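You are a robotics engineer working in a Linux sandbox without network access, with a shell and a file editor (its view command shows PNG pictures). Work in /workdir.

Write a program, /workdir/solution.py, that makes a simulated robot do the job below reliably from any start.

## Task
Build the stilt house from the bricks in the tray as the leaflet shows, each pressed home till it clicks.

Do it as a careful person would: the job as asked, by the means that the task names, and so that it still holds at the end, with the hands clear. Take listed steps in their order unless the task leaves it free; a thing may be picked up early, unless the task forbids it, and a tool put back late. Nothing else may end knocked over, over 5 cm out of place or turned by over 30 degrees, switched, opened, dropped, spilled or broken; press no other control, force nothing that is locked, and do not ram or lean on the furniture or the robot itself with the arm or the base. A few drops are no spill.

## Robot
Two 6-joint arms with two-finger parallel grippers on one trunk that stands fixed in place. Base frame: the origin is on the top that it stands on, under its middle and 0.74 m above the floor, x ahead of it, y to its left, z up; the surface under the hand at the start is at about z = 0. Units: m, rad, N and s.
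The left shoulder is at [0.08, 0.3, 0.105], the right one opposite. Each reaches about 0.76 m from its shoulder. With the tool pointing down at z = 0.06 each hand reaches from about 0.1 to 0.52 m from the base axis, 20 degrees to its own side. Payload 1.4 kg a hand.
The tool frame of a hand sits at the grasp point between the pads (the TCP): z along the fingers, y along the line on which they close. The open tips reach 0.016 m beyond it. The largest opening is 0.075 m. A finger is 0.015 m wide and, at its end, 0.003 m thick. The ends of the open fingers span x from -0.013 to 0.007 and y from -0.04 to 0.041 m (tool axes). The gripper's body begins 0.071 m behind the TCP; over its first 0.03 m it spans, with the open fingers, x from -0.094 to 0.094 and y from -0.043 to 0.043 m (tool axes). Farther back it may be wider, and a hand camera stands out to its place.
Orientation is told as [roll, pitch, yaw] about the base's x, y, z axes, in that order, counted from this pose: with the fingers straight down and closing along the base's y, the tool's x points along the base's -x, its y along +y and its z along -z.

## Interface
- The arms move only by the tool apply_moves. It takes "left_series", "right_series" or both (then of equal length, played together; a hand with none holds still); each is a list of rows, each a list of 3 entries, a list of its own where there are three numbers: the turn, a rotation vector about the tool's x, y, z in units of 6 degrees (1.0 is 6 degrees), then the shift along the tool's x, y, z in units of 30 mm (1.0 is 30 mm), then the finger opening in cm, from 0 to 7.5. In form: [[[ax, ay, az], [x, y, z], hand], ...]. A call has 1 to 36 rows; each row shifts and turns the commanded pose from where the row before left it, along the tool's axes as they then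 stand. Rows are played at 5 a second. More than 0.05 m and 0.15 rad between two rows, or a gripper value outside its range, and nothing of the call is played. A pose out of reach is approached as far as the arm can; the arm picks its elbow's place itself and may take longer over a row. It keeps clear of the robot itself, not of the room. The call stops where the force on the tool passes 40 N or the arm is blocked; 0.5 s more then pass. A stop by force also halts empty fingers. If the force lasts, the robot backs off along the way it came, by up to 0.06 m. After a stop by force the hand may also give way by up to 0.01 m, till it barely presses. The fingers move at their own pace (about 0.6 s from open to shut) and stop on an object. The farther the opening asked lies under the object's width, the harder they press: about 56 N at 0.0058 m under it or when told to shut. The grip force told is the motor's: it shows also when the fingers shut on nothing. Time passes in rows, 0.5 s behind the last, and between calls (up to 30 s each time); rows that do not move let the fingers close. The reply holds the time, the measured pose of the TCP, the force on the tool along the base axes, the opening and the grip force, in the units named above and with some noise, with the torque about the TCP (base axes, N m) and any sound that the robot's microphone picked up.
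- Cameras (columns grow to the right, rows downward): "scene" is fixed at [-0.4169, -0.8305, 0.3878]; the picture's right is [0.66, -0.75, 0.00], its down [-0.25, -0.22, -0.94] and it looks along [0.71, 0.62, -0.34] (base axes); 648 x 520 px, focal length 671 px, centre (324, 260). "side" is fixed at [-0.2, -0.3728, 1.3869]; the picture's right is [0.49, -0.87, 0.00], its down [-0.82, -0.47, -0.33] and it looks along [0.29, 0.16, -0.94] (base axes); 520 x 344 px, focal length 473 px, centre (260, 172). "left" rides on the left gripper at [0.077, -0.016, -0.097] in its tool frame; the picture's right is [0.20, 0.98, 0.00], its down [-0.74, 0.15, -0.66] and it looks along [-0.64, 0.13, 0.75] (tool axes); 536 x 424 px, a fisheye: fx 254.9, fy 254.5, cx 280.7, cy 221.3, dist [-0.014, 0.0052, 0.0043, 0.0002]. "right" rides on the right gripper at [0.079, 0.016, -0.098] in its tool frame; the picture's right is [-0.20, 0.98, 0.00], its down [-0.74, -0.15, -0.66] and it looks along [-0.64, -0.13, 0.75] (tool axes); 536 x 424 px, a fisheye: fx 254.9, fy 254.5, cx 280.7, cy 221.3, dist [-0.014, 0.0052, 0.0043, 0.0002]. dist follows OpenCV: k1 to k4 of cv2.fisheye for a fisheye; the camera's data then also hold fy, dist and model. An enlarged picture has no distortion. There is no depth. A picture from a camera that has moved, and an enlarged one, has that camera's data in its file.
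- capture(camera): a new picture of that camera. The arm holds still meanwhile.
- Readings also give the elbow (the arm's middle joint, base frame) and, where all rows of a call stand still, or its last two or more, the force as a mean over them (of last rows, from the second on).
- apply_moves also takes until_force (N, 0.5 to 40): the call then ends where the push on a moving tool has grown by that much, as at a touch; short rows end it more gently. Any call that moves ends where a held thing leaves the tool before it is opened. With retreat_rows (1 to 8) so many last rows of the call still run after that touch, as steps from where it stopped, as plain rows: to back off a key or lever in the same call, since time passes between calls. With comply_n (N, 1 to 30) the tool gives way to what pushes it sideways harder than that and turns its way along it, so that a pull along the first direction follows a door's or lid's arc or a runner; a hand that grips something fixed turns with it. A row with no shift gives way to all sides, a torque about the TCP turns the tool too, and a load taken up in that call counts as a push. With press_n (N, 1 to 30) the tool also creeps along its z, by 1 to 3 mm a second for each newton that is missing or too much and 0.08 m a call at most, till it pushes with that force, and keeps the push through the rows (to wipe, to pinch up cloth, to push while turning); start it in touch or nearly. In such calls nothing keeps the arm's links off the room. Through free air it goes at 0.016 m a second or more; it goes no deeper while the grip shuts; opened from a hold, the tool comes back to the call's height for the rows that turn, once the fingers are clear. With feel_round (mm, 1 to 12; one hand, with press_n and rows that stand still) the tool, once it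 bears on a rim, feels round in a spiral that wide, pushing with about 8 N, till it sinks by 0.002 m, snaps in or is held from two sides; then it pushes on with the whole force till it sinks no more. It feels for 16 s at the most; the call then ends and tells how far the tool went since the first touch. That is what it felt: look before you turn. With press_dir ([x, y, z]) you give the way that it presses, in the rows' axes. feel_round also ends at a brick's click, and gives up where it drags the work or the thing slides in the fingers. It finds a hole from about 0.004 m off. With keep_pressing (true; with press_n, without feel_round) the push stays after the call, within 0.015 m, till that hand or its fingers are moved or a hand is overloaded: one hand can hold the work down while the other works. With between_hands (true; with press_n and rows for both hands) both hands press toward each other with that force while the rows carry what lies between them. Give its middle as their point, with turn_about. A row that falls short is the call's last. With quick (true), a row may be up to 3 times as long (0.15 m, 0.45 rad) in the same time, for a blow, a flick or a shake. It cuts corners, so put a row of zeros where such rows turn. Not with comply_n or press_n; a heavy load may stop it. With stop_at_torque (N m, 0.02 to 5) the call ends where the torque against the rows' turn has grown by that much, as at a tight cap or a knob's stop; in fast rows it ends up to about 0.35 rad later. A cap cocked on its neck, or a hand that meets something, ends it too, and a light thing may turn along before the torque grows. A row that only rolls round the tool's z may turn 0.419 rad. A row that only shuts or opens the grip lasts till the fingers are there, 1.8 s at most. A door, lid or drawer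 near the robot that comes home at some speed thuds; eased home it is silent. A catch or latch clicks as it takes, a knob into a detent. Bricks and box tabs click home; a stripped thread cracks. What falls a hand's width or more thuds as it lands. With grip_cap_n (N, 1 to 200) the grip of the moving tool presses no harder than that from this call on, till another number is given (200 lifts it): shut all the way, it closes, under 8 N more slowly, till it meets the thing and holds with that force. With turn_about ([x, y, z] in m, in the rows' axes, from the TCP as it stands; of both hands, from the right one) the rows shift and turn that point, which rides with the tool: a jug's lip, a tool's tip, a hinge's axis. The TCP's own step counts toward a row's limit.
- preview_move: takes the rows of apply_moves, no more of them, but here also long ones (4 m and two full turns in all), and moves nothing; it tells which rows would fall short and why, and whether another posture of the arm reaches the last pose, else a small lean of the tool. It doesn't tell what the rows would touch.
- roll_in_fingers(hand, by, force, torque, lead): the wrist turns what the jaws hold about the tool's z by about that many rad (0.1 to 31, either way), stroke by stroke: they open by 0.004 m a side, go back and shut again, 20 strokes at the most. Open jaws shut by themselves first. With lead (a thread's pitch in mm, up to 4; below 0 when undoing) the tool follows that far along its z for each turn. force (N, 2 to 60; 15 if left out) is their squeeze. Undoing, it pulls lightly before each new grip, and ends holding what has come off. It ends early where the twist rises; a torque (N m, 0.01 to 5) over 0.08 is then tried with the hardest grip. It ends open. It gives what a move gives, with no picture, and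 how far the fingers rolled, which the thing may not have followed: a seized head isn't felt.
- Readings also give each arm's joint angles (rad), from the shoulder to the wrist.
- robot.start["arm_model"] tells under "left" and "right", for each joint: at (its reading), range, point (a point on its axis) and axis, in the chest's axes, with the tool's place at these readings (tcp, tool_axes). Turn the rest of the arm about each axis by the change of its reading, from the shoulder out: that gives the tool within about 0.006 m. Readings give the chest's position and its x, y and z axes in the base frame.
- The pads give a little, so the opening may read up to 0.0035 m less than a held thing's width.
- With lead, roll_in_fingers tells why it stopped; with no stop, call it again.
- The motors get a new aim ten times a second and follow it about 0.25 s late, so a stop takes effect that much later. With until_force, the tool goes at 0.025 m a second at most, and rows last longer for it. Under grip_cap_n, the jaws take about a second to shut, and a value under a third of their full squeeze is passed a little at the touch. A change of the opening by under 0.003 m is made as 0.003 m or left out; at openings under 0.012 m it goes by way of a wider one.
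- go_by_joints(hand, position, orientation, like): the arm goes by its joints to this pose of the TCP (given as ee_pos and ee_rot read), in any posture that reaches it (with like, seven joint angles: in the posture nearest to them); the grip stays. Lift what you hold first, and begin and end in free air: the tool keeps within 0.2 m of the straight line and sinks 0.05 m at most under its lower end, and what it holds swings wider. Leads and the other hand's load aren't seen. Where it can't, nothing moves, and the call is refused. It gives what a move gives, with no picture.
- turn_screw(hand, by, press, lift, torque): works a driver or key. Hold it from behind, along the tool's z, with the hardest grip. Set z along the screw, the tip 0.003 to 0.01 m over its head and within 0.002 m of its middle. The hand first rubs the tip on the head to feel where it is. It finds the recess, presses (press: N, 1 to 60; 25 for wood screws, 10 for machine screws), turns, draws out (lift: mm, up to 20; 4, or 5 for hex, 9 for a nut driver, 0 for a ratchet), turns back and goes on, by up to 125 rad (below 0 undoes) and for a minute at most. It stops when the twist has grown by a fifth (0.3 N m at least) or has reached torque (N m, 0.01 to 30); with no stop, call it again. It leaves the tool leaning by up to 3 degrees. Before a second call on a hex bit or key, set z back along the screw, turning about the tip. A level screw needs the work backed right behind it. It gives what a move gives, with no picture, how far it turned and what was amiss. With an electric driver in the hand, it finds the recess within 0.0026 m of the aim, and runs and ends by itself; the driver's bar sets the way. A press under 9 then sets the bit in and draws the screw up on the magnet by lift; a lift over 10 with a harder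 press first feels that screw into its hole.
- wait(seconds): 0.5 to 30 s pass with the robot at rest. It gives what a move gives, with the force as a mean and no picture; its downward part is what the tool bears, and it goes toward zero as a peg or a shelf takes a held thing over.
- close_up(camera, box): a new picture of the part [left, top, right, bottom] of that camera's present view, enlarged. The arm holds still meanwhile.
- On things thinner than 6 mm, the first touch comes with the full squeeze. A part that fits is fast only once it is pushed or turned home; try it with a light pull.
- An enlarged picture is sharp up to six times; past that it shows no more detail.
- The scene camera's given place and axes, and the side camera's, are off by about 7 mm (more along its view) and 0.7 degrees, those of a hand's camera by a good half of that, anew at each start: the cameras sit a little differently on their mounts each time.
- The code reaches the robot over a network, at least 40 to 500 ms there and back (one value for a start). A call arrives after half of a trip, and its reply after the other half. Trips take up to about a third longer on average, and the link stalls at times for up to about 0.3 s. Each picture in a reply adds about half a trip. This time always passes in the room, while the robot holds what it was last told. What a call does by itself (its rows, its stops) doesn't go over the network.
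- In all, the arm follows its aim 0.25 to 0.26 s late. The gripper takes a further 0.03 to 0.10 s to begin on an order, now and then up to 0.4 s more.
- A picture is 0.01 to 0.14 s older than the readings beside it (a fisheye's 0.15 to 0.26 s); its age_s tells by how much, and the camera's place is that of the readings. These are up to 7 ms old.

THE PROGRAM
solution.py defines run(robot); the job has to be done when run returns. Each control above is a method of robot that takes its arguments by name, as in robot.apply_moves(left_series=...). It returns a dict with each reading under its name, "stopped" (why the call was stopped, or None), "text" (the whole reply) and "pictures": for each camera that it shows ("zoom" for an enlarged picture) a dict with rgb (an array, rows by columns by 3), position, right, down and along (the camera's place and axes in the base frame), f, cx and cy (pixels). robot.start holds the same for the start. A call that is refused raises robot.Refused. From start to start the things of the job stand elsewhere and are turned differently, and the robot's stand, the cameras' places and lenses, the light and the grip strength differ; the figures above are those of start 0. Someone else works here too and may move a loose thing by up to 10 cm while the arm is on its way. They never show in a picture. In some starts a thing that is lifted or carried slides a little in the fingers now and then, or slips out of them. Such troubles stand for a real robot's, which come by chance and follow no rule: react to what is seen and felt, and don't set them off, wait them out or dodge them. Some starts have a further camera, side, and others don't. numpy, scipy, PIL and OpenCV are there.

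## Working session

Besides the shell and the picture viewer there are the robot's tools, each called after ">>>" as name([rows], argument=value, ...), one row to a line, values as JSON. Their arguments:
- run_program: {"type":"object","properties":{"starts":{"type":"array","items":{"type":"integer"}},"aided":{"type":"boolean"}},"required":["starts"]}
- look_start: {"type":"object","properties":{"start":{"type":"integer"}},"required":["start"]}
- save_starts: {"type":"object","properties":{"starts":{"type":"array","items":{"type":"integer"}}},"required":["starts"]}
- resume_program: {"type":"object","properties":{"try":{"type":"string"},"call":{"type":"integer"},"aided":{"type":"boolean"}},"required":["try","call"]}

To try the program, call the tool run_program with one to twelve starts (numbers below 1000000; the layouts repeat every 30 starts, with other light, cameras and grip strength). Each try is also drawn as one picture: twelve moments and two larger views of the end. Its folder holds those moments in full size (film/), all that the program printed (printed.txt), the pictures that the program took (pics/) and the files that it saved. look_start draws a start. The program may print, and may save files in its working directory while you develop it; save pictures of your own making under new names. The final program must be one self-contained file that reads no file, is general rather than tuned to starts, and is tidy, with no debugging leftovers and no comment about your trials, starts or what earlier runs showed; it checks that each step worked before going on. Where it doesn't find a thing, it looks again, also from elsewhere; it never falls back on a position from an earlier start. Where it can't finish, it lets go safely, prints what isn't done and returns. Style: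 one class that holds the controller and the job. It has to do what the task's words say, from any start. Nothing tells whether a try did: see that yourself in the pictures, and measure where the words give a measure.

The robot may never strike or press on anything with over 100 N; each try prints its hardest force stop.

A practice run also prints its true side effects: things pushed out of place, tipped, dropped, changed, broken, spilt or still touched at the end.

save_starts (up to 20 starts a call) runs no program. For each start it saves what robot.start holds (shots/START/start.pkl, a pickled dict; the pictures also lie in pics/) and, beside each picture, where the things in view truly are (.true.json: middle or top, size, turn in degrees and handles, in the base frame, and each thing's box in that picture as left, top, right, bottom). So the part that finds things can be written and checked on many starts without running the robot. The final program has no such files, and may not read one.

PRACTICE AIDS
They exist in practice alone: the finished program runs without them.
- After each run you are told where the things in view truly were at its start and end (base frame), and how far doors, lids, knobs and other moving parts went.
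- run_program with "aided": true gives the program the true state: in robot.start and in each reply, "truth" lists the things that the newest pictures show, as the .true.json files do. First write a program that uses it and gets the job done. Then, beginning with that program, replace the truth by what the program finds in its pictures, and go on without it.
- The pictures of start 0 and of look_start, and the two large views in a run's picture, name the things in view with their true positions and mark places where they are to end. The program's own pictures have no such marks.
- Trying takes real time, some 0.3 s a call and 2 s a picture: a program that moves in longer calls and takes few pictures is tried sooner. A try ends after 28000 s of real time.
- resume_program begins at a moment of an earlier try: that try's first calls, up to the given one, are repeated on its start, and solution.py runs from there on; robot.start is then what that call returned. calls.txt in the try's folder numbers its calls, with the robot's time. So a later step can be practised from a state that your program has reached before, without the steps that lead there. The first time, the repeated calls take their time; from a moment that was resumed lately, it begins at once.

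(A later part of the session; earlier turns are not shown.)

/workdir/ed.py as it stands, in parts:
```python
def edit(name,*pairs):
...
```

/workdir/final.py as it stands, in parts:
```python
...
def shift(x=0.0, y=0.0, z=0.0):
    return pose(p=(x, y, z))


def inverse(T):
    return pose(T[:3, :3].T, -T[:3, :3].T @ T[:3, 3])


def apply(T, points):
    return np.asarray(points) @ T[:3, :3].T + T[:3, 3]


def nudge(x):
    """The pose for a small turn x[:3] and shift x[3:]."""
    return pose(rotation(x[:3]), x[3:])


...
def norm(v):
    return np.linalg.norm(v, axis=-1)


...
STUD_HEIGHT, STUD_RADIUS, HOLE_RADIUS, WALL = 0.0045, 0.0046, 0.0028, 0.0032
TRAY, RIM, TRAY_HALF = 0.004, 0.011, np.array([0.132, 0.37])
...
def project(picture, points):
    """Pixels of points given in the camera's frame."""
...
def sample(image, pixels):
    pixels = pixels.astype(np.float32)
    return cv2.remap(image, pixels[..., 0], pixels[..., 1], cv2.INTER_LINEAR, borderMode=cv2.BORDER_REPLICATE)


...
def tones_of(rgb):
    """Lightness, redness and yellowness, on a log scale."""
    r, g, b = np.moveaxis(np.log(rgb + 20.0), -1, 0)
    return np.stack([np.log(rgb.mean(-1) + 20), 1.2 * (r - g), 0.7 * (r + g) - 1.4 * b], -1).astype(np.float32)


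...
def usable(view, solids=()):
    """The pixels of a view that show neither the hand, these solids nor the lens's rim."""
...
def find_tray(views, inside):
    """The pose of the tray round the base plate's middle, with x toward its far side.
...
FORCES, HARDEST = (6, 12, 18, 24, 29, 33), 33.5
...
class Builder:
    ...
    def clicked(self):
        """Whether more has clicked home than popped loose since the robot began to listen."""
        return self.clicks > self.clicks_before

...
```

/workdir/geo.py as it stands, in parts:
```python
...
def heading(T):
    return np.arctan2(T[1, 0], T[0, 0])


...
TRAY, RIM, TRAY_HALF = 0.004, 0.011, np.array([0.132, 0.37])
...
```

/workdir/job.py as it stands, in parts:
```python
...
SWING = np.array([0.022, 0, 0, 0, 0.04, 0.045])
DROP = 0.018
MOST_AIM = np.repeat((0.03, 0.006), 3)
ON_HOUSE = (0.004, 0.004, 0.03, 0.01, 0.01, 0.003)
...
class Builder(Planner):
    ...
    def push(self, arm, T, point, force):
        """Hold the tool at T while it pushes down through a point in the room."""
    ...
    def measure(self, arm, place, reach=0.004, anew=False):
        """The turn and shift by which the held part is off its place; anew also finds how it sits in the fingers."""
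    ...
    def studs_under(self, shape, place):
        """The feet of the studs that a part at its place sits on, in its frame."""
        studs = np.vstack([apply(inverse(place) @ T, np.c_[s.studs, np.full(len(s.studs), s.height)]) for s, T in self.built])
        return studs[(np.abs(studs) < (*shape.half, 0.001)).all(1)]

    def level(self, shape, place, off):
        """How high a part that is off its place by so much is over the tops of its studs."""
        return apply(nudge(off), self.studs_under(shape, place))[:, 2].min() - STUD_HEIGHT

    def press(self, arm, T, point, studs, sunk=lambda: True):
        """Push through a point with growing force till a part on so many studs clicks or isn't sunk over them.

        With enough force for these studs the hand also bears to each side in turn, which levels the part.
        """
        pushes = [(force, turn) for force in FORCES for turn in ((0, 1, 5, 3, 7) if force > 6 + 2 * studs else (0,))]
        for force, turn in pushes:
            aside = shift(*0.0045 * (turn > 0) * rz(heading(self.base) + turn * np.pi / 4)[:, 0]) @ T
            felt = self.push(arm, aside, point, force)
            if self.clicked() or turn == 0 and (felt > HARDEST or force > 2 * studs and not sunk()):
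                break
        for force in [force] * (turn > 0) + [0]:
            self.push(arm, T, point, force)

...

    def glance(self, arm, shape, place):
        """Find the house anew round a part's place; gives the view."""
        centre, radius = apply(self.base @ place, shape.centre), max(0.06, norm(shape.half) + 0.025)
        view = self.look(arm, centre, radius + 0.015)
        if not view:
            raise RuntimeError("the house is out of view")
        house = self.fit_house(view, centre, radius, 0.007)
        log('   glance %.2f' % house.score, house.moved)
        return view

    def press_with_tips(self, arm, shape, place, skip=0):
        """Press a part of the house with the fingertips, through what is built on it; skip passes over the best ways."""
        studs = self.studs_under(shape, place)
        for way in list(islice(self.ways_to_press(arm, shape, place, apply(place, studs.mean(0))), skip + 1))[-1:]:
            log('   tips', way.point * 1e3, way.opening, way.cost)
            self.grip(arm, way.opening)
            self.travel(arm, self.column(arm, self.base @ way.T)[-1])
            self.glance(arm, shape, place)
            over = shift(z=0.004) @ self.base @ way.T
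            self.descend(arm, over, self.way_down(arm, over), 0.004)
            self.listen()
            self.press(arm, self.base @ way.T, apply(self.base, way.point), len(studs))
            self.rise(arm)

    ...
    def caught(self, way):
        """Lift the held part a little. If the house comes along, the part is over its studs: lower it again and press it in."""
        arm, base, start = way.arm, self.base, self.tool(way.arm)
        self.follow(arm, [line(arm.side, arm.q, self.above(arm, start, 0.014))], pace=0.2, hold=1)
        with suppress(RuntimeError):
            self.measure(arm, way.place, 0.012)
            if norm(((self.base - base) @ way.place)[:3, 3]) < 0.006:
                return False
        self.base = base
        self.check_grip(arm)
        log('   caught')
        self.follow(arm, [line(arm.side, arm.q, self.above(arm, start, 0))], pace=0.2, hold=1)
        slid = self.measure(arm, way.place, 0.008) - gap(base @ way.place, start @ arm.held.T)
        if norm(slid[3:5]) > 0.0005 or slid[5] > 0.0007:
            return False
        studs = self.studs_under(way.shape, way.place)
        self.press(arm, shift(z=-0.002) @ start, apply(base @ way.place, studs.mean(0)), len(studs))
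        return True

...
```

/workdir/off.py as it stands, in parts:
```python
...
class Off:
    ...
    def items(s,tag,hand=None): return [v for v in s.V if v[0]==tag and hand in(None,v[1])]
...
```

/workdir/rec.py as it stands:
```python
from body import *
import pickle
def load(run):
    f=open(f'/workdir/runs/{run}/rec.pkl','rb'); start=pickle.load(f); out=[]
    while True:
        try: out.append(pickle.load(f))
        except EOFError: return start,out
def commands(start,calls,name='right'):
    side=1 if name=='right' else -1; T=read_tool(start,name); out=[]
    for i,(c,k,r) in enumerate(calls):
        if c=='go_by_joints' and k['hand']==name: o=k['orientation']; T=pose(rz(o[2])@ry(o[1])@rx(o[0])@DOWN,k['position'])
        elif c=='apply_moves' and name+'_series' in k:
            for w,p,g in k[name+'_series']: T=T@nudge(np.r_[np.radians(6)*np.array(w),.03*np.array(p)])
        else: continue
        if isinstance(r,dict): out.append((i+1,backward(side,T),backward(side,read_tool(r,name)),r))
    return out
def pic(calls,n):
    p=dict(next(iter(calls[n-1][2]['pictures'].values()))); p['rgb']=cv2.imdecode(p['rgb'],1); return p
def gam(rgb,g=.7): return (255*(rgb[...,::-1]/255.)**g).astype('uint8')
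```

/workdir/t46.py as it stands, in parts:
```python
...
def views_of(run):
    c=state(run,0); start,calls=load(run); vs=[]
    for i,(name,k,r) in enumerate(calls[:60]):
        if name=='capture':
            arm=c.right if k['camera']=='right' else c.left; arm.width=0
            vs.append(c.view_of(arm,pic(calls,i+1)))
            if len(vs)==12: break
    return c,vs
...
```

```bash
cd /workdir && cat arm.py body.py see.py
```

```text
from geo import *

# ---------------------------------------------------------------- arms

JOINT_RANGE = np.array([(-2.583, -1.536, 0.035, -1.536, 0.035, -2.059), (3.019, 2.059, 3.054, 1.536, 3.107, 2.059)])
SHOULDER, UPPER_ARM, FOREARM = np.array([0.02, 0, 0.105]), 0.264, np.array([-0.06, 0, 0.245])
WRIST, HAND = 0.074, np.array([0.044, 0, 0.1663])
# How far a joint's command has to lead its link for each N m of load.
GIVE = 1 / np.array([80, 80, 80, 10, 10, 10]) + (0.001, 0.001, 0.001, 0.003, 0.003, 0)
# By how much friction keeps each joint behind its command, running down and running up.
LAG = 1e-3 * np.array([(-5, -22, -12, -11, -11, -11), (6, 15, 14, 9, 13, 12)])
# The finest turn and shift that a row can ask for.
GRAIN = np.repeat((np.radians(0.01), 1e-4), 3)
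# Guesses and spreads of an arm's errors: six joint offsets, the give of four joints under the
# arm's weight, the camera's turn and shift on its mount, and the turn and shift of the arm's foot.
ERROR_GUESS = np.r_[np.zeros(6), 0.001, 0.002, 0.022, 0.02, np.zeros(6), 0, -0.012, np.zeros(4)]
ERROR_SPREAD = np.r_[0.02, 0.02, 0.02, 0.05, 0.04, 0.07, 0.001, 0.002, 0.005, 0.01, [0.005] * 3, [0.0005] * 3,
                     0.01, 0.01, 0.001, 0.01, 0.01, 0.003]


def foot(side):
    return np.array([0.06, -0.3 * side, 0])


def links(side, q):
    """Where the shoulder, the elbow and the wrist's two joints are, and the tool's pose."""
    turn, pitch = rz(side * q[0]), np.cumsum(q[1:4])
    chain = [SHOULDER, ry(pitch[0])[:, 2] * UPPER_ARM, ry(pitch[1]) @ FOREARM, ry(pitch[2])[:, 2] * WRIST]
    joints = np.cumsum(chain, 0) @ turn.T + foot(side)
    R = turn @ ry(pitch[2] - np.pi) @ rx(side * (np.pi / 2 - q[4])) @ rz(-side * q[5]) @ DOWN
    return joints, pose(R, joints[3] + R @ HAND)


def forward(side, q):
    return links(side, q)[1]


def backward(side, T):
    """The joint angles for a tool pose, whatever their range, or None if it is too far."""
    wrist = T[:3, 3] - T[:3, :3] @ HAND - foot(side)
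    turn = np.arctan2(wrist[1], wrist[0])
    M = rz(-turn) @ T[:3, :3] @ DOWN
    pitch, lean, roll = np.arctan2(M[0, 2], M[2, 2]), np.arcsin(-M[1, 2]), np.arctan2(M[1, 0], M[1, 1])
    out, up = np.hypot(*wrist[:2]) - SHOULDER[0] + WRIST * np.sin(pitch), wrist[2] - SHOULDER[2] + WRIST * np.cos(pitch)
    fore = np.hypot(FOREARM[0], FOREARM[2])
    bend = (out ** 2 + up ** 2 - UPPER_ARM ** 2 - fore ** 2) / (2 * UPPER_ARM * fore)
    if abs(bend) > 1:
        return None
    shoulder = np.arctan2(out, up) - np.arctan2(fore * np.sqrt(1 - bend ** 2), UPPER_ARM + fore * bend)
    elbow = np.arccos(bend) - np.arctan2(FOREARM[0], FOREARM[2])
    return np.array([side * turn, shoulder, elbow, pitch + np.pi - shoulder - elbow, np.pi / 2 - side * lean, -side * roll])


def joint_room(q):
    """How far the joints are from their ends and the elbow from being straight."""
    return -1.0 if q is None else min((q - JOINT_RANGE[0]).min(), (JOINT_RANGE[1] - q).min(), q[2] - 0.45)


def own_room(side, q):
    """How far the hand is from where the robot stops it short of itself."""
    joints, tool = links(side, q)
    balls = apply(tool, [(-0.037, 0, -0.045), (0.084, 0.018 * side, -0.108)])
    rooms = [norm((joints[2] - foot(-side))[:2]) - 0.135]
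    for start, run, radius in ((foot(side), (0, 0, 0.05), 0.077), (foot(-side), (0, 0, 0.05), 0.105),
                               (joints[0], joints[1] - joints[0], 0.04), ((-0.017, 0, 0), (0, 0, 0.1), 0.054)):
        along = np.clip((balls - start) @ run / np.dot(run, run), 0, 1)
        rooms.extend(norm(balls - start - np.outer(along, run)) - radius - (0.07, 0.016))
    return min(rooms)


def leverage(side, q, point):
    """The torques with which the joints push down by a newton through a point of the tool frame."""
    heights = [apply(forward(side, q + step), point)[2] for step in np.vstack([0 * q, 1e-4 * np.eye(6)])]
    return (heights[0] - np.array(heights[1:])) / 1e-4


def true_joints(side, q, errors):
    """The links' angles for the angles that the motors read."""
    joints, tool = links(side, q)
    points = np.vstack([joints, apply(tool, (-0.04, 0, -0.11))]) @ rz(side * q[0])
    weights = np.array([0, 9.8, 4.9, 3.9, 7.8])
    torques = [weights[i:] @ (points[i:, 0] - points[i, 0]) for i in range(3)]
    torques.append(side * weights[3:] @ (points[3:, 1] - points[3, 1]))
    return q + errors[:6] + np.r_[0, torques * errors[6:10], 0]


def stand(side, errors):
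    return shift(*foot(side)) @ nudge(errors[16:22]) @ shift(*-foot(side))


def true_tool(side, q, errors):
    return stand(side, errors) @ forward(side, true_joints(side, q, errors))


def joints_for(arm, T):
    """What the motors have to read for the tool to be truly at T, or None."""
    wanted = backward(arm.side, inverse(arm.stand) @ T)
    if wanted is None:
        return None
    q = wanted - arm.errors[:6]
    for _ in range(2):
        q = q + wanted - true_joints(arm.side, q, arm.errors)
    return q


def read_tool(reply, name):
    roll, pitch, yaw = reply[name + "_ee_rot"]
    return pose(rz(yaw) @ ry(pitch) @ rx(roll) @ DOWN, reply[name + "_ee_pos"])


def read_camera(picture):
    u, _, vt = np.linalg.svd(np.array([picture["right"], picture["down"], picture["along"]]).T)
    return pose(u @ vt, picture["position"])
from arm import *
from devlog import log, overlay


def line(side, a, b):
    """Joint angles along the straight way of the tool from one posture to another."""
    A, B = forward(side, a), forward(side, b)
    step = gap(A, B)
    way = [backward(side, A @ nudge(step * t)) for t in np.linspace(0, 1, 3 + int(norm(step[3:]) / 0.006))]
    return sweep(a, b) if any(q is None for q in way) else np.array(way)


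def sweep(a, b):
    return np.linspace(a, b, 3 + int(np.abs(b - a).max() / 0.03))


def timed(side, way, pace):
    """A way's postures row by row, with a soft start and end."""
    poses = [forward(side, q) for q in way]
    steps = np.array([gap(a, b) for a, b in zip(poses, poses[1:])])
    run = np.r_[0, np.cumsum(np.maximum(norm(steps[:, :3]) / 0.125, norm(steps[:, 3:]) / 0.04) / pace + 1e-9)]
    for count in range(1, 999):
        i = np.arange(count) + 0.5
        done = np.cumsum(np.minimum(1, np.minimum(i / 1.5, i[::-1] / 2.5)))
        if done[-1] >= run[-1]:
            return np.array([np.interp(done * run[-1] / done[-1], run, angles) for angles in way.T]).T


def model_edges(pieces):
    return np.vstack([moved_edges(place, shape.edges) for shape, place in pieces])


def on_plane(T, eye, z):
    """A pose moved along the line of sight to a height."""
    return shift(*(T[:3, 3] - eye) * (z - T[2, 3]) / (T[2, 3] - eye[2])) @ T


def placed(pieces, T):
    return [(shape, T @ place) for shape, place in pieces]


class Controller:
    def __init__(self, robot):
        self.robot, self.clicks, self.clicks_before, self.random = robot, 0, 0, np.random.default_rng(0)
        self.arms = self.right, self.left = [self.make_arm(*a) for a in (("right", 1), ("left", -1))]

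    def make_arm(self, name, side):
        start = self.robot.start
        tool, lens = read_tool(start, name), start["pictures"][name]
        mount, q = inverse(tool) @ read_camera(lens), backward(side, tool)
        return NS(name=name, side=side, q=q, command=q, commanded=tool, lag=LAG.copy(), lean=np.zeros(6),
                  opening=0.075, width=0.075, held=None, lens=lens, points=hand_points(side), told_mount=mount, mount=mount,
                  errors=ERROR_GUESS, stand=stand(side, ERROR_GUESS), sightings=[])

    # ------------------------------------------------------------ moving

    def call(self, control, **arguments):
        reply = getattr(self.robot, control)(**arguments)
        for arm in self.arms:
            if arm.name + "_ee_pos" in reply:
                q = backward(arm.side, read_tool(reply, arm.name))
                arm.q = np.delete(reply[arm.name + "_joint angles"], 2) if joint_room(q) < 0 else q
                arm.width = reply[arm.name + "_width"]
        self.reply = reply
        self.clicks += reply.get("heard", "").count("click") - reply.get("heard", "").count("pop")
        return reply

    def listen(self):
        self.clicks_before = self.clicks

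    def clicked(self):
        """Whether more has clicked home than popped loose since the robot began to listen."""
        return self.clicks > self.clicks_before

    def resync(self, arm):
        """Put the commanded pose, which a stop leaves unknown, where the hand is."""
        tool = forward(arm.side, arm.q)
        R = tool[:3, :3] @ DOWN
        angles = [np.arctan2(R[2, 1], R[2, 2]), -np.arcsin(R[2, 0]), heading(R)]
        arm.command, arm.commanded, arm.lean = arm.q, tool, np.zeros(6)
        with suppress(self.robot.Refused):
            self.call("go_by_joints", hand=arm.name, position=tool[:3, 3].tolist(), orientation=[float(a) for a in angles])

    def play(self, arm, commands):
        """Command these postures, one a row."""
        rows = []
        for q in commands:
            start = arm.commanded
            whole = gap(start, forward(arm.side, q))
            count = int(max(norm(whole[:3]) / 0.148, norm(whole[3:]) / 0.049)) + 1
            for part in np.arange(1, count + 1) / count:
                step = np.round(gap(arm.commanded, start @ nudge(whole * part)) / GRAIN) * GRAIN
                rows.append([(step[:3] / np.radians(6)).tolist(), (step[3:] / 0.03).tolist(), float(100 * arm.opening)])
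                arm.commanded = arm.commanded @ nudge(step)
        for i in range(0, len(rows), 36):
            reply = self.call("apply_moves", **{arm.name + "_series": rows[i:i + 36]})
            if reply["stopped"] or any("out of reach" in key for key in reply):
                log('   stopped', reply['stopped'], [reply[key] for key in reply if 'out of reach' in key])
                self.resync(arm)
                raise RuntimeError(f"the {arm.name} arm was stopped")
        arm.command = commands[-1]

    def follow(self, arm, ways, pace=1.0, hold=0, then=()):
        """Go along ways and then further postures, leading each joint by what its friction holds it back."""
        commands, last = [], ways[0][0]
        for q in [q for way in ways for q in timed(arm.side, way, pace)] + list(then):
            arm.lean = np.where(np.abs(q - last) > 3e-4, np.where(q > last, arm.lag[1], arm.lag[0]), arm.lean)
            commands.append(np.clip(q + arm.lean, JOINT_RANGE[0] + 0.01, JOINT_RANGE[1] - 0.01))
            last = q
        self.play(arm, commands + commands[-1:] * hold)

    def learn_lag(self, arm):
        """Learn from the end of a move through free air how far each joint stays behind."""
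        joints = (arm.lean > arm.lag.mean(0)).astype(int), range(6)
        arm.lag[joints] += 0.6 * (arm.command - arm.q - arm.lag[joints])
        arm.lag = np.clip(arm.lag, LAG - 0.018, LAG + 0.018)

    def grip(self, arm, opening):
        arm.opening = float(np.clip(opening, 0, 0.075))
        self.play(arm, [arm.command] * 2)

    def tool(self, arm):
        return true_tool(arm.side, arm.q, arm.errors)

    # ------------------------------------------------------------ seeing

    def look(self, arm, centre, radius):
        """An enlarged picture of a ball in the room, or None if that is out of view."""
        aim = apply(inverse(self.tool(arm) @ arm.mount), centre)
        middle, half = project(arm.lens, aim), max(45, 1.05 * arm.lens["f"] * np.arctan(radius / norm(aim)))
        size = arm.lens["rgb"].shape[1::-1]
        if (middle < 10).any() or (middle + 10 > size).any():
            return None
        box = np.clip([middle - half, middle + half], 0, size).ravel()
        picture = self.robot.close_up(camera=arm.name, box=box.tolist())["pictures"]["zoom"]
        return self.view_of(arm, picture)

    def view_of(self, arm, picture):
        q = backward(arm.side, read_camera(picture) @ inverse(arm.told_mount))
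        tool = true_tool(arm.side, q, arm.errors)
        return NS(picture=picture, q=q, tool=tool, camera=tool @ arm.mount @ nudge(arm.errors[10:16]),
                  hand=[(solid, tool) for solid in finger_solids(arm.width)])

    def fit(self, view, pieces, guess, spread, reach, turns=(0,), others=(), centre=None, radius=None, depths=(0,)):
        """Find a model of (shape, pose) pieces within reach of a guessed pose, turned by one of turns."""
        edges = model_edges(pieces)
        if centre is None:
            middle = (edges[:, :3].min(0) + edges[:, :3].max(0)) / 2
            centre, radius = apply(guess, middle), norm(edges[:, :3] - middle).max() + 0.003
        ray = view.camera[:3, 3] - centre
        sharp = view.picture["f"] / norm(ray)

        def seen(patch, T):
            return seen_edges(patch, edges, T, view.hand + list(others) + placed(pieces, T))

        patch = make_patch(view, centre, radius + reach, min(2000, 180 / (radius + reach), 1.5 * sharp))
        found = []
        for turn in turns:
            T = guess @ pose(rz(turn))
            e = seen(patch, T)
            found += [(*slide(patch, e, shift(*ray * depth) @ T, reach), e) for depth in depths if len(e) > 20]
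        if reach > 0.02:
            again = [on_plane(T, view.camera[:3, 3], guess[2, 3]) for _, T, _ in sorted(found, key=lambda a: -a[0])[:8]]
            found = [(*slide(patch, e, T, reach), e) for T in again for e in [seen(patch, T)] if len(e) > 20]
        fits = []
        for _, T, e in sorted(found, key=lambda a: -a[0])[:3]:
            prior = guess @ pose(rz(heading(inverse(guess) @ T))) if len(turns) > 3 else guess
            fits.append((refine([(patch, e)], T, prior, spread), prior))
        if not fits:
            return NS(T=guess, score=0, count=0)
        best, prior = max(fits, key=lambda f: f[0].score)
        patch = make_patch(view, apply(best.T @ inverse(guess), centre), radius, min(3500, 300 / radius, 1.5 * sharp))
        e = seen(patch, best.T)
        if len(e) < 20:
            return NS(T=guess, score=0, count=0)
        best = refine([(patch, e)], best.T, prior, spread)
        best.patch, best.edges = patch, e
        return best

    def best_row(self, view, pieces, fit, spread, others):
        """The best of a fit and those that are a row of studs aside from it, which look much alike."""
        axes = PITCH * (fit.T @ pieces[0][1])[:3, :2].T
        aside = max((self.fit(view, pieces, shift(*step) @ fit.T, spread, 0.002, others=others) for step in (*axes, *-axes)),
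                    key=lambda other: other.score)
        log('   rows %.2f %.2f' % (fit.score, aside.score), fit.count, aside.count)
        return aside if aside.score > 1.08 * fit.score and aside.count > 0.8 * fit.count else fit

    def find_mount(self, arm):
        """Find where the camera truly sits from how it sees the fingers."""
        sights = []
        for opening in (0.04, 0.075):
            self.grip(arm, opening)
            self.play(arm, [arm.command])
            view = self.look(arm, apply(self.tool(arm), (0, 0, -0.005)), 0.06)
            patch = make_patch(NS(picture=view.picture, camera=arm.told_mount), (0, 0, 0), 0.06, 3000)
            sights.append((patch, seen_edges(patch, finger_edges(arm.width), EYE, [])))
        ray = arm.told_mount[:3, 3] / norm(arm.told_mount[:3, 3])
        starts = sorted((slide(*sight, shift(*ray * depth), 0.014) for sight in sights
                         for depth in np.linspace(-0.012, 0.012, 13)), key=lambda a: -a[0])
        fit = max((refine(sights, T, EYE, [0.007] * 3 + [0.005] * 3) for _, T in starts[:5]), key=lambda f: f.score)
        arm.mount = inverse(fit.T) @ arm.told_mount
        log('mount %.2f' % fit.score, gap(arm.told_mount, arm.mount) * 1e3)
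        return fit.score

    def calibrate(self, arm, base, loose):
        """Fit the arm's errors, and the base plate's pose, to all sightings of that plate."""
        def plate(x):
            return base @ pose(rz(x[22]), (x[23], x[24], 0))

        def misses(x):
            mount, out = arm.mount @ nudge(x[10:16]), []
            for q, X in arm.sightings:
                miss = gap(plate(x), true_tool(arm.side, q, x) @ mount @ X)
                miss = miss / np.repeat((0.012, 0.003), 3) / norm(X[:3, 3])
                out.append(miss / (1 + (miss / 3) ** 2) ** 0.35)
            return np.r_[np.ravel(out), (x[:22] - ERROR_GUESS) / ERROR_SPREAD, x[22:] / (5 * loose, loose, loose)]

        x = least_squares(misses, np.r_[arm.errors, 0, 0, 0], x_scale=0.01, ftol=1e-4).x
        arm.errors, arm.stand = x[:22], stand(arm.side, x)
        return plate(x)
from body import *

KINDS = list(SHAPES)
# The house as the leaflet shows it, step by step: kind, the middle's column and row on the base
# (columns from the left, rows from the back), the height in plates and the quarter turns.
STEPS = [("brown", 1.5, 0.5, 0, 0), ("brown", 5.5, 0.5, 0, 0), ("brown", 1.5, 4.5, 0, 0), ("brown", 5.5, 4.5, 0, 0),
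         ("beige", 2, 2.5, 3, 1), ("beige", 5, 2.5, 3, 1),
         ("white", 3.5, 0, 4, 0), ("white", 3.5, 3, 4, 0),
         ("yellow", 1, 1.5, 4, 1), ("yellow", 6, 1.5, 4, 1),
         ("red", 2, 1.5, 10, 2), ("red", 5, 1.5, 10, 0),
         ("black", 3.5, 1.5, 13, 1), ("grey", 3.5, 6.5, 0, 3), ("blue", 6.5, 6.5, 0, 0)]
HOUSE = [(kind, pose(rz(turns * np.pi / 2), ((column - 3.5) * PITCH, (3.5 - row) * PITCH, (1 + level) * PLATE)))
         for kind, column, row, level, turns in STEPS]
LYING = (0.004, 0.004, 0.1, 0.03, 0.03, 0.002)


class Seer(Controller):
    def __init__(self, robot):
        super().__init__(robot)
        self.base = self.tray = None
        self.built = [(SHAPES["green"], EYE)]
        self.parts, self.tried, self.doubt, self.unheard = [], [], 0, 0

    def snapshot(self, arm):
        return self.view_of(arm, self.robot.capture(camera=arm.name)["pictures"][arm.name])

    def floor(self, point):
        """The height of the tray or the table at a point."""
        return TRAY if (np.abs(apply(inverse(self.tray), point)[:2]) < TRAY_HALF).all() else 0.0

    def house(self):
        return [] if self.base is None else placed(self.built, self.base)

    def loose(self, but=None):
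        return [(part.shape, part.T) for part in self.parts if part is not but]

    def missing(self, kind):
        wanted = [k for k, _ in HOUSE[len(self.built) - 1:]].count(kind)
        return wanted - [part.kind for part in self.parts].count(kind)

    def scan(self, arm, farthest=0.42):
        """Look round from here: forget the loose parts that have gone and find those that are not known."""
        view = self.snapshot(arm)
        free = usable(view, self.house() + ROBOT + [(LEAFLET, self.tray)])
        names = colour_names(view, free)

        def share(part):
            """How much of a part is in view, and how much of that has its colour."""
            away = norm(part.T[:3, 3] - view.camera[:3, 3])
            nearer = [(shape, T) for shape, T in self.loose(part) if norm(T[:3, 3] - view.camera[:3, 3]) < away]
            area = cover(view, [(part.shape, part.T)]) > 0
            seen = names[area & (free > cover(view, nearer))] == KINDS.index(part.kind)
            return len(seen) / (area.sum() + 1) * (away < farthest), seen.sum() / (len(seen) + 1)

        def stays(part):
            seen, same = share(part)
            return seen < 0.6 or same > 0.2 or self.fit(view, [(part.shape, EYE)], part.T, LYING, 0.014).score > 0.3

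        self.parts = list(filter(stays, self.parts))
        for kind in ("red", "blue", "yellow", "brown", "black", "grey", "beige", "white"):
            shape, mask = SHAPES[kind], (names == KINDS.index(kind)) & (free > 0)
            for _ in range(8):
                known = cv2.dilate(cover(view, self.loose()), np.ones((7, 7), np.uint8))
                outlines = blobs(mask & (known == 0), 120)
                if not outlines:
                    break
                blob = cv2.fillPoly(0 * free, outlines[:1], 1) > 0
                centre = on_level(view, np.argwhere(blob).mean(0)[::-1], TRAY + 0.6 * shape.height)[0]
                size = blob.sum() / (cover(view, [(shape, shift(*centre[:2]))]).sum() + 1)
                spread = norm(on_level(view, outlines[0], centre[2]) - centre).max() - norm(shape.half)
                part = None
                if 0.3 < size < 4 and spread < 0.07 and norm(centre - view.camera[:3, 3]) < farthest:
                    part = self.identify(arm, view, kind, centre, 0.012 + np.clip(max(spread, 0.03 - 0.04 * size), 0, 0.03))
                part and log('      blob',kind,(centre*1e3).round(),'size %.2f spread %.3f'%(size,spread),part and ('%.2f'%part.score,part.T[2,2].round(1),np.round(share(part),2)))
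                if not (part and part.score > 0.25 and share(part)[0] > 0.6 and share(part)[1] > 0.4 and self.note(part)):
                    mask &= ~blob

    def note(self, part):
        """Put a part in the stead of the known ones that take up its place, unless one of them was seen much better."""
        outline = moved_balls(part.T, outline_points(part.shape))
        rivals = [other for other in self.parts if norm(other.T[:3, 3] - part.T[:3, 3]) < 0.014
                  or other.kind == part.kind and clearance(outline, [(other.shape, other.T)]) < 0.002]
        if any(other.score > part.score + 0.15 for other in rivals):
            return False
        self.forget(*rivals)
        self.parts.append(part)
        return True

    def forget(self, *parts):
        self.parts = [other for other in self.parts if all(other is not part for part in parts)]

    def fit_rest(self, view, shape, rest, guess, spread, reach, turns, others):
        """Find a part that rests in this way; the evidence for it counts how much of its edges is there."""
        fit = self.fit(view, [(shape if upright(rest) else shape.fallen, rest)], guess, spread, reach, turns, others)
        fit.rest, fit.evidence = rest, (fit.score - 0.1) * fit.count * (1.1 if upright(rest) else 1)
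        return fit

    def identify(self, arm, view, kind, centre, reach):
        """The likeliest pose of a part of this kind near a point."""
        shape, guess, others, fits = SHAPES[kind], shift(*centre[:2], self.floor(centre)), self.house() + self.loose(), []
        view = self.look(arm, centre, norm(shape.half) + reach + 0.015) or view
        for rest in shape.rests:
            turns = np.arange(0, 2 * np.pi / (1 if fits else shape.turns), np.radians(9))
            fits.append(self.fit_rest(view, shape, rest, guess, LYING, reach, turns, others))
            if fits[0].score > 0.4 or self.missing(kind) <= 0:
                break
        fit = self.best_side(view, shape, max(fits, key=lambda fit: fit.evidence), others)
        return NS(kind=kind, shape=shape, T=fit.T @ fit.rest, score=fit.score)

    def best_side(self, view, shape, fit, others):
        """A part's fit, or a better one with its studs and its underside changed round if that is in doubt."""
        def flipped(fit):
            rest = settled(shape, fit.rest @ pose(rx(np.pi), 2 * shape.centre))
            return self.fit_rest(view, shape, shift(z=-lowest(shape, rest)) @ rest, fit.T, LYING, 0.005, (0,), others)

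        if shape.slope or not fit.count or upright(fit.rest) and not self.doubt:
            return fit
        other = flipped(fit)
        merits = [one.score if abs(fit.rest[2, 2]) < 0.5 else one.evidence for one in (fit, flipped(other), other)]
        log('   sides %.2f %.2f  %.2f %.2f' % (fit.score, other.score, max(merits[:2]), merits[2]), fit.rest[2, 2].round(1))
        return other if merits[2] > 1.02 * max(merits[:2]) else fit
```

```bash
cd /workdir && cat t47.py t46.py t44.py ev.sh t52.py; ls runs | tail -15
```

```text
from t46 import *
ims=[]
runs=sorted(glob.glob('runs/031*')+glob.glob('runs/028*')+glob.glob('runs/019*'))
for run in runs:
    run=run[5:]
    try: c,vs=views_of(run)
    except Exception as e: print(run,'skip',e); continue
    p=c.base[:3,3]; R,col=ridge(vs,p); t=time.time()
    T=find_tray(vs,p); print(run,(T[:2,3]-c.tray[:2,3])*1e3,'%.1f %.1f'%(np.degrees(heading(T)),np.degrees(heading(c.tray))),'%.1fs'%(time.time()-t))
    b=np.ascontiguousarray(np.clip(col[...,::-1]*1.2,0,255).astype('uint8'))
    cs=(apply(T,[(x*TRAY_HALF[0],y*TRAY_HALF[1],0) for x,y in((1,1),(1,-1),(-1,-1),(-1,1))])[:,:2]-p[:2])/.002+340
    cv2.polylines(b,[cs.astype(np.int32)],True,(0,0,255),1)
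    im=b[110:570,225:435]; cv2.putText(im,run[-3:],(2,18),0,.6,(255,0,0),2); ims.append(im)
ims+=[0*ims[0]]*(-len(ims)%9)
cv2.imwrite('v/a.jpg',np.vstack([np.hstack(ims[i:i+9]) for i in range(0,len(ims),9)]))
from t44 import *
from rec import load,pic
import geo
def views_of(run):
    c=state(run,0); start,calls=load(run); vs=[]
    for i,(name,k,r) in enumerate(calls[:60]):
        if name=='capture':
            arm=c.right if k['camera']=='right' else c.left; arm.width=0
            vs.append(c.view_of(arm,pic(calls,i+1)))
            if len(vs)==12: break
    return c,vs
def ridge(views,inside):
    cell, count = 0.002, 340
    steps = cell * np.arange(-count, count + 1)
    grid = np.stack(np.broadcast_arrays(inside[0] + steps, inside[1] + steps[:, None], RIM), -1)
    total, weights,col = 0, 0.05,0
    for view in views:
        points = apply(inverse(view.camera), grid)
        pixels, steep = project(view.picture, points), view.camera[2, 3] / norm(points)
        light = cv2.GaussianBlur(sample(tones_of(view.picture["rgb"])[..., 0], pixels), (0, 0), 1)
        weight = cv2.erode(sample(usable(view), pixels), np.ones((5, 5))) * (steep > 0.3) * steep ** 2
        total += weight * np.minimum(cv2.morphologyEx(light, cv2.MORPH_TOPHAT, np.ones((6, 6))), 0.12)
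        col=col+weight[...,None]*sample(view.picture['rgb'],pixels)
        weights += weight
    return total/weights,col/weights[...,None]
if __name__=='__main__':
    ims=[]
    for run in sys.argv[1:]:
        c,vs=views_of(run); p=c.base[:3,3]; R,col=ridge(vs,p)
        T=find_tray(vs,p); print(run,T[:2,3]*1e3,c.tray[:2,3]*1e3)
        a=np.dstack([np.clip(R*3000,0,255)]*3).astype('uint8'); b=np.ascontiguousarray(np.clip(col[...,::-1]*1.2,0,255).astype('uint8'))
        cs=(apply(T,[(x*TRAY_HALF[0],y*TRAY_HALF[1],0) for x,y in((1,1),(1,-1),(-1,-1),(-1,1))])[:,:2]-p[:2])/.002+340
        cv2.polylines(b,[cs.astype(np.int32)],True,(0,0,255),1)
        ims.append(np.hstack([a[80:620,170:500],b[80:620,170:500]]))
    cv2.imwrite('v/a.jpg',np.hstack(ims))
from job import *
import devlog,sys,glob,time
np.set_printoptions(precision=1,suppress=True)
def state(run,n=-1):
    fs=sorted(glob.glob(f'runs/{run}/state_*.pkl'),key=lambda f:int(f.split('_')[-1][:-4]))
    c=Builder.__new__(Builder); return devlog.restore(c,fs[n])
if __name__=='__main__':
  for run in sys.argv[1:]:
    c=state(run); kind,place=HOUSE[len(c.built)-1]
    print(run,kind,'base',c.base[:3,3]*1e3,np.degrees(heading(c.base)),'place',(c.base@place)[:3,3]*1e3,'tray',c.tray[:2,3],np.degrees(heading(c.tray)))
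    print(' errors',c.right.errors*1e3)
    for others in (c.loose(),[]):
        for arm in c.arms: print(' ',arm.name,len(others),[(round(w.cost,1),round(np.degrees(np.arccos(-w.grip.T[2,2])))) for w in c.ways_in(arm,kind,place,c.built,c.base,others)])
    ways=c.ways_for(kind,place)
    for p in c.parts:
        if p.kind==kind: 
            t=c.ways_to_carry(p); print('  part',p.T[:3,3]*1e3,p.T[2,2],len(t),len(c.moves(p,t,ways)),len(c.moves(p,t)),len(c.free_spots(p,[])))
    t=time.time(); p=c.plan_clearing(kind,place); print('  clearing',p and (p.part.kind,p.spot[:2,3]),time.time()-t)
#!/bin/bash
# ev.sh run [n] : plan/trouble/set events
grep "PLAN\|TROUBLE\|SET\|Traceback\|Error" runs/$1/log.txt | sed 's/array//g; s/np.float64//g; s/ None//g; s/[][(),'"'"']//g; s/\.[0-9][0-9] / /g; s/PLAN [a-z]* //' | awk '{$2="";$3="";print}' | tr -s ' ' | cut -c1-90 | head -${2:-200}
import glob,re,sys
for d in sorted(sum((glob.glob(f'/workdir/runs/{a}*') for a in sys.argv[1:]),[])):
    out=[];cur=[];n=0
    for l in open(d+'/log.txt'):
        w=l.split()
        if len(w)<5: continue
        if w[3]=='push':
            if w[4]=='0':
                if cur: out.append('%s%s%s'%(cur[-1][0],'r%d'%(sum(c[0]==cur[-1][0] for c in cur)-1) if sum(c[0]==cur[-1][0] for c in cur)>1 else '','' if 'click' in cur[-1][1] else 'x')+('P' if 'pop' in l or any('pop' in c[1] for c in cur) else ''))
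                cur=[]
            else: cur.append((w[4],l))
        if w[3]=='SET': out.append('='+w[4][:2]+' |')
    print(d[-3:],' '.join(out).replace(' =','='))
031_start170
032_start187
033_start170
034_start170
035_start181
035_start183
035_start185
035_start186
035_start188
035_start190
035_start192
035_start194
035_start196
035_start199
036_start186
```

```bash
cd /workdir && cat > /tmp/e1.py <<'EOF'
from ed import edit
edit('job.py',
(('''    def press(self, arm, T, point, studs, sunk=lambda: True):''','''    def glance(self, arm, shape, place):'''),
'''    def press(self, arm, T, middle, studs, look=None):
        """Push through a middle with growing force till a part on so many studs clicks.

        look tells how far the part is off its place, or None if it hasn't sunk over the studs. Once it is down, or the
        force is enough for them, the hand also twists and bears to each side, first against that offset.
        """
        point, off = middle[:3, 3], shift(z=1)[[3, 3, 3, 0, 1, 2], 2] * 0 + (0, 0, 0, 0, 0, 1)
        for force in FORCES:
            if self.push(arm, T, point, force) > HARDEST or self.clicked():
                break
            if look and force > 2 * studs:
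                off = look()
                if off is None:
                    break
            if force > 6 + 2 * studs or off[5] < 0.0007:
                for wiggle in sorted(WIGGLES, key=lambda wiggle: wiggle @ (off * (0, 0, 0.006, 1, 1, 0))):
                    if not self.clicked():
                        self.push(arm, middle @ nudge(wiggle) @ inverse(middle) @ T, point, force)
                self.push(arm, T, point, force)
                if self.clicked():
                    break
        self.push(arm, T, point, 0)

    def press_held(self, arm, place, level):
        """Press the held part in from this level; tells whether it is home, and whether it has sunk at all."""
        base, held = self.base, arm.held
        studs, levels, low = self.studs_under(held.shape, place), [1.0], max(-0.0008, level - 0.001)

        def look():
            off = self.measure(arm, place)
            levels.append(self.level(held.shape, place, off))
            return off if levels[-1] < low else None

        self.press(arm, base @ place @ shift(z=0.001) @ inverse(held.T), base @ place @ shift(*studs.mean(0)), len(studs), look)
        self.base = base
        home = self.clicked() or levels[-1] < -0.003 and self.measure(arm, place, anew=True)[5] < 0.002
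        return home, min(levels) < low

'''),
('''shift(z=1)[[3, 3, 3, 0, 1, 2], 2] * 0 + (0, 0, 0, 0, 0, 1)''','''np.array([0, 0, 0, 0, 0, STUD_HEIGHT])'''),
('''self.press(arm, self.base @ way.T, apply(self.base, way.point), len(studs))''','''self.press(arm, self.base @ way.T, self.base @ shift(*way.point), len(studs))'''),
('''self.press(arm, shift(z=-0.002) @ start, apply(base @ way.place, studs.mean(0)), len(studs))''','''self.press(arm, shift(z=-0.002) @ start, base @ way.place @ shift(*studs.mean(0)), len(studs))'''),
('''DROP = 0.018
''','''# Twists and shifts of the pressing hand that square a part on its studs.
WIGGLES = [sign * np.array([0, 0, *step, 0]) for step in ((0.025, 0, 0), (0, 0.0032, 0.0032), (0, -0.0032, 0.0032)) for sign in (1, -1)]
DROP = 0.018
'''))
EOF
cat ed.py; python3 /tmp/e1.py; PYTHONPATH=. python3 /tmp/e1.py; sed -n '/def press(self/,/def glance/p' job.py
```

```text
def edit(name,*pairs):
    s=open(name).read()
    for a,b in pairs:
        if isinstance(a,tuple):
            i=s.index(a[0]); j=s.index(a[1],i) if a[1] else len(s); s=s[:i]+b+s[j:]
        else:
            assert s.count(a)==1,(name,a,s.count(a)); s=s.replace(a,b)
    open(name,'w').write(s)
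    def press(self, arm, T, middle, studs, look=None):
        """Push through a middle with growing force till a part on so many studs clicks.

        look tells how far the part is off its place, or None if it hasn't sunk over the studs. Once it is down, or the
        force is enough for them, the hand also twists and bears to each side, first against that offset.
        """
        point, off = middle[:3, 3], np.array([0, 0, 0, 0, 0, STUD_HEIGHT])
        for force in FORCES:
            if self.push(arm, T, point, force) > HARDEST or self.clicked():
                break
            if look and force > 2 * studs:
                off = look()
                if off is None:
                    break
            if force > 6 + 2 * studs or off[5] < 0.0007:
                for wiggle in sorted(WIGGLES, key=lambda wiggle: wiggle @ (off * (0, 0, 0.006, 1, 1, 0))):
                    if not self.clicked():
                        self.push(arm, middle @ nudge(wiggle) @ inverse(middle) @ T, point, force)
                self.push(arm, T, point, force)
                if self.clicked():
                    break
        self.push(arm, T, point, 0)

    def press_held(self, arm, place, level):
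        """Press the held part in from this level; tells whether it is home, and whether it has sunk at all."""
        base, held = self.base, arm.held
        studs, levels, low = self.studs_under(held.shape, place), [1.0], max(-0.0008, level - 0.001)

        def look():
            off = self.measure(arm, place)
            levels.append(self.level(held.shape, place, off))
            return off if levels[-1] < low else None

        self.press(arm, base @ place @ shift(z=0.001) @ inverse(held.T), base @ place @ shift(*studs.mean(0)), len(studs), look)
        self.base = base
        home = self.clicked() or levels[-1] < -0.003 and self.measure(arm, place, anew=True)[5] < 0.002
        return home, min(levels) < low

    def glance(self, arm, shape, place):Traceback (most recent call last):
  File "/tmp/e1.py", line 2, in <module>
    edit('job.py',
    ~~~~^^^^^^^^^^
    (('''    def press(self, arm, T, point, studs, sunk=lambda: True):''','''    def glance(self, arm, shape, place):'''),
    ^^^^^^^^^^^^^^^^^^^^^^^^^^^^^^^^^^^^^^^^^^^^^^^^^^^^^^^^^^^^^^^^^^^^^^^^^^^^^^^^^^^^^^^^^^^^^^^^^^^^^^^^^^^^^^^^^^^^^^
    ...<45 lines>...
    DROP = 0.018
    ^^^^^^^^^^^^
    '''))
    ^^^^^
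  File "/workdir/ed.py", line 5, in edit
    i=s.index(a[0]); j=s.index(a[1],i) if a[1] else len(s); s=s[:i]+b+s[j:]
ValueError: substring not found
```

```bash
cd /workdir && python3 t46.py 035_start192 035_start183
```

```text
035_start192 [ 330.9 -518.5] [ 332.1 -520.1]
035_start183 [ 347.1 -122.1] [ 347.1 -122.1]
```

View /workdir/v/a.jpg

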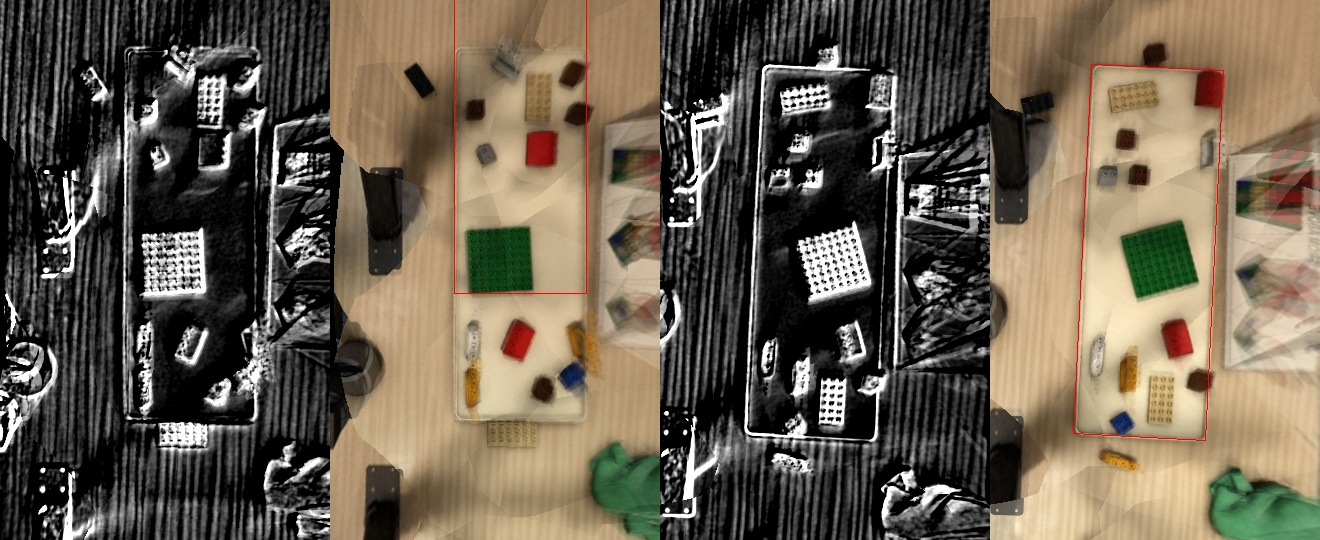

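```bash
cd /workdir && cat > t54.py <<'EOF'
from t46 import *
import pickle,os
def maps(views,inside):
    cell, count = 0.002, 340
    steps = cell * np.arange(-count, count + 1)
    grid = np.stack(np.broadcast_arrays(inside[0] + steps, inside[1] + steps[:, None], RIM), -1)
    total, weights = 0, 0.05
    for view in views:
        points, free, tones = apply(inverse(view.camera), grid), usable(view), tones_of(view.picture["rgb"])
        pixels, steep = project(view.picture, points), view.camera[2, 3] / norm(points)
        light, redness, yel = cv2.split(cv2.GaussianBlur(sample(tones, pixels), (0, 0), 1))
        ridges = np.minimum(cv2.morphologyEx(light, cv2.MORPH_TOPHAT, np.ones((6, 6))), 0.12)
        weight = (cv2.erode(sample(free, pixels), np.ones((5, 5))) * (steep > 0.3) * steep ** 2)[..., None]
        total, weights = total + weight * np.dstack([ridges, redness, yel, light, 0 * light + 1]), weights + weight
    return (total / weights).astype(np.float32)
if __name__=='__main__':
    out={}
    for run in sorted(glob.glob('runs/031*')+glob.glob('runs/028*')+glob.glob('runs/019*')+glob.glob('runs/035*')):
        run=run[5:]
        try: c,vs=views_of(run)
        except Exception as e: print(run,'skip',e); continue
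        p=c.base[:3,3]; out[run]=(maps(vs,p),p,find_tray(vs,p))
    pickle.dump(out,open('/tmp/traymaps.pkl','wb'))
    print(len(out))
EOF
time python3 t54.py; grep -i tray runs/035_start192/*.txt | head -5; ls runs/035_start192 | head -30
```

```text
38
runs/035_start192/log.txt:  71  100  12 tray [ 332.05 -520.05] 0.5999999999999999
0045_sight.jpg
0048_sight.jpg
0051_sight.jpg
0054_sight.jpg
0057_sight.jpg
0061_sight.jpg
0064_sight.jpg
0067_sight.jpg
0071_house.jpg
0129_locate.jpg
0131_locate.jpg
0137_held.jpg
0137_measure.jpg
0139_measure.jpg
0141_measure.jpg
0143_measure.jpg
0148_inspect.jpg
0151_locate.jpg
0153_locate.jpg
0160_held.jpg
0160_measure.jpg
0162_measure.jpg
0164_measure.jpg
0166_measure.jpg
0172_inspect.jpg
0175_locate.jpg
0177_locate.jpg
0183_held.jpg
0183_measure.jpg
0185_measure.jpg
real	2m37.049s
user	2m44.441s
sys	0m6.755s
```

```bash
cd /workdir && cat > t55.py <<'EOF'
from geo import *
import pickle,sys
D=pickle.load(open('/tmp/traymaps.pkl','rb'))
cell,count=0.002,340
def prep(M,v):
    ridges,redness,yel,light,seen=cv2.split(M)
    redness=redness-seen*np.median(redness[seen>0.8])
    yel=yel-seen*np.median(yel[seen>0.8])
    if v>=1:
        plain=cv2.erode(((np.abs(redness)<0.17)&(np.abs(yel)<0.45)).astype(np.float32),np.ones((7,7)))
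        ridges=ridges*cv2.erode(plain,np.ones((3,3))) if v!=3 else ridges
        fill=cv2.GaussianBlur(redness*plain,(0,0),8)/(cv2.GaussianBlur(plain,(0,0),8)+1e-6)
        if v>=2: redness=np.where(plain>0,redness,fill)
    return ridges,np.clip(redness,-.13,.13)
def fit(ridges,redness,angles):
    (a, b), (c, d) = np.round([TRAY_HALF / cell, (TRAY_HALF - 0.05) / cell]).astype(int)
    def best_at(degrees):
        turned = cv2.warpAffine(np.dstack([ridges, redness]), cv2.getRotationMatrix2D((count, count), degrees, 1), ridges.shape)
        sides = []
        for axis, run, away in ((1, (1, 2 * b), a), (0, (2 * a, 1), b)):
            line, hue = cv2.split(cv2.blur(turned, run))
            line = np.clip(line - np.maximum(np.roll(line, 4, axis), np.roll(line, -4, axis)), 0, 0.05)
            change = np.abs(sum(np.roll(hue, k, axis) - np.roll(hue, -k, axis) for k in (3, 5, 7))) / 3
            line = (cv2.GaussianBlur(line, (0, 0), 1.5) + 0.005) * (change + 0.01)
            sides += [np.roll(line, k, axis)[count - d:count + d, count - c:count + c] for k in (away, -away)]
        return np.prod(sides, 0, float)
    return np.array([best_at(x) for x in angles]),c,d
for run,(M,p,T) in D.items():
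    h=np.degrees(heading(T)); o=[]
    if run=='035_start192': T=shift(0,0.248)@T
    xy=(T[:2,3]-p[:2])@T[:2,:2]/cell
    for v in (0,1,2,3):
        S,c,d=fit(*prep(M,v),h+np.arange(-4,4.1,.5))
        S=S.max(0); yy,xx=np.mgrid[:S.shape[0],:S.shape[1]]
        near=np.hypot(xx-c-xy[0],yy-d-xy[1])<8
        o.append('%6.1f'%(S[near].max()/S[~near].max()))
    print(run,*o)
EOF
python3 t55.py
```

```text
019_start106    6.6   15.2   21.5    9.6
019_start107    1.4    1.3    1.9    2.0
019_start108   15.8   15.1   16.1   12.5
019_start109    3.9    4.5    4.9    4.3
019_start110    9.6   14.1   19.9   13.4
019_start111    3.2    4.9    5.0    3.3
019_start112   25.1   25.3   41.0   35.0
019_start113   15.0   17.5   24.0   28.5
019_start115    4.1    3.9    2.1    3.2
019_start116   19.5   11.3   10.1   18.0
019_start117   28.8   20.4   27.0   38.2
019_start118    2.2    3.7    7.2    4.2
028_start126   35.0   32.9   50.1   48.3
028_start139    2.4    2.3    3.5    4.2
028_start142   16.5   24.1   38.2   26.2
028_start145    4.6    2.5   12.7   13.3
028_start147   22.2   24.1   31.2   30.1
028_start148    2.3    3.4    5.2    3.4
031_start144   12.4    9.9   19.5   23.0
031_start150    9.1   10.7   13.0   11.1
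031_start152    3.1    2.5    7.1    7.1
031_start154   18.3   17.9   21.9   21.0
031_start157    8.5    8.4    8.4    8.4
031_start159    7.3    5.4    8.3    8.1
031_start161    2.7    3.3    5.5    4.4
031_start163   10.3    8.8   13.4   15.7
031_start165    8.1   11.6   17.1   12.0
031_start170    6.0    9.2   14.2   11.9
035_start181   11.1   14.8   12.7    9.5
035_start183   24.4   21.2   37.7   33.0
035_start185    5.3    5.9   11.4   10.2
035_start186   41.5   47.8   53.8   48.2
035_start188    8.0   12.1   12.4    8.2
035_start190    8.3    7.3   10.5   12.0
035_start192    0.7    1.4    4.6    2.6
035_start194    4.9    6.0    3.9    3.0
035_start196    1.7    3.4   12.6    6.0
035_start199    2.7    2.5    2.9    3.0
```

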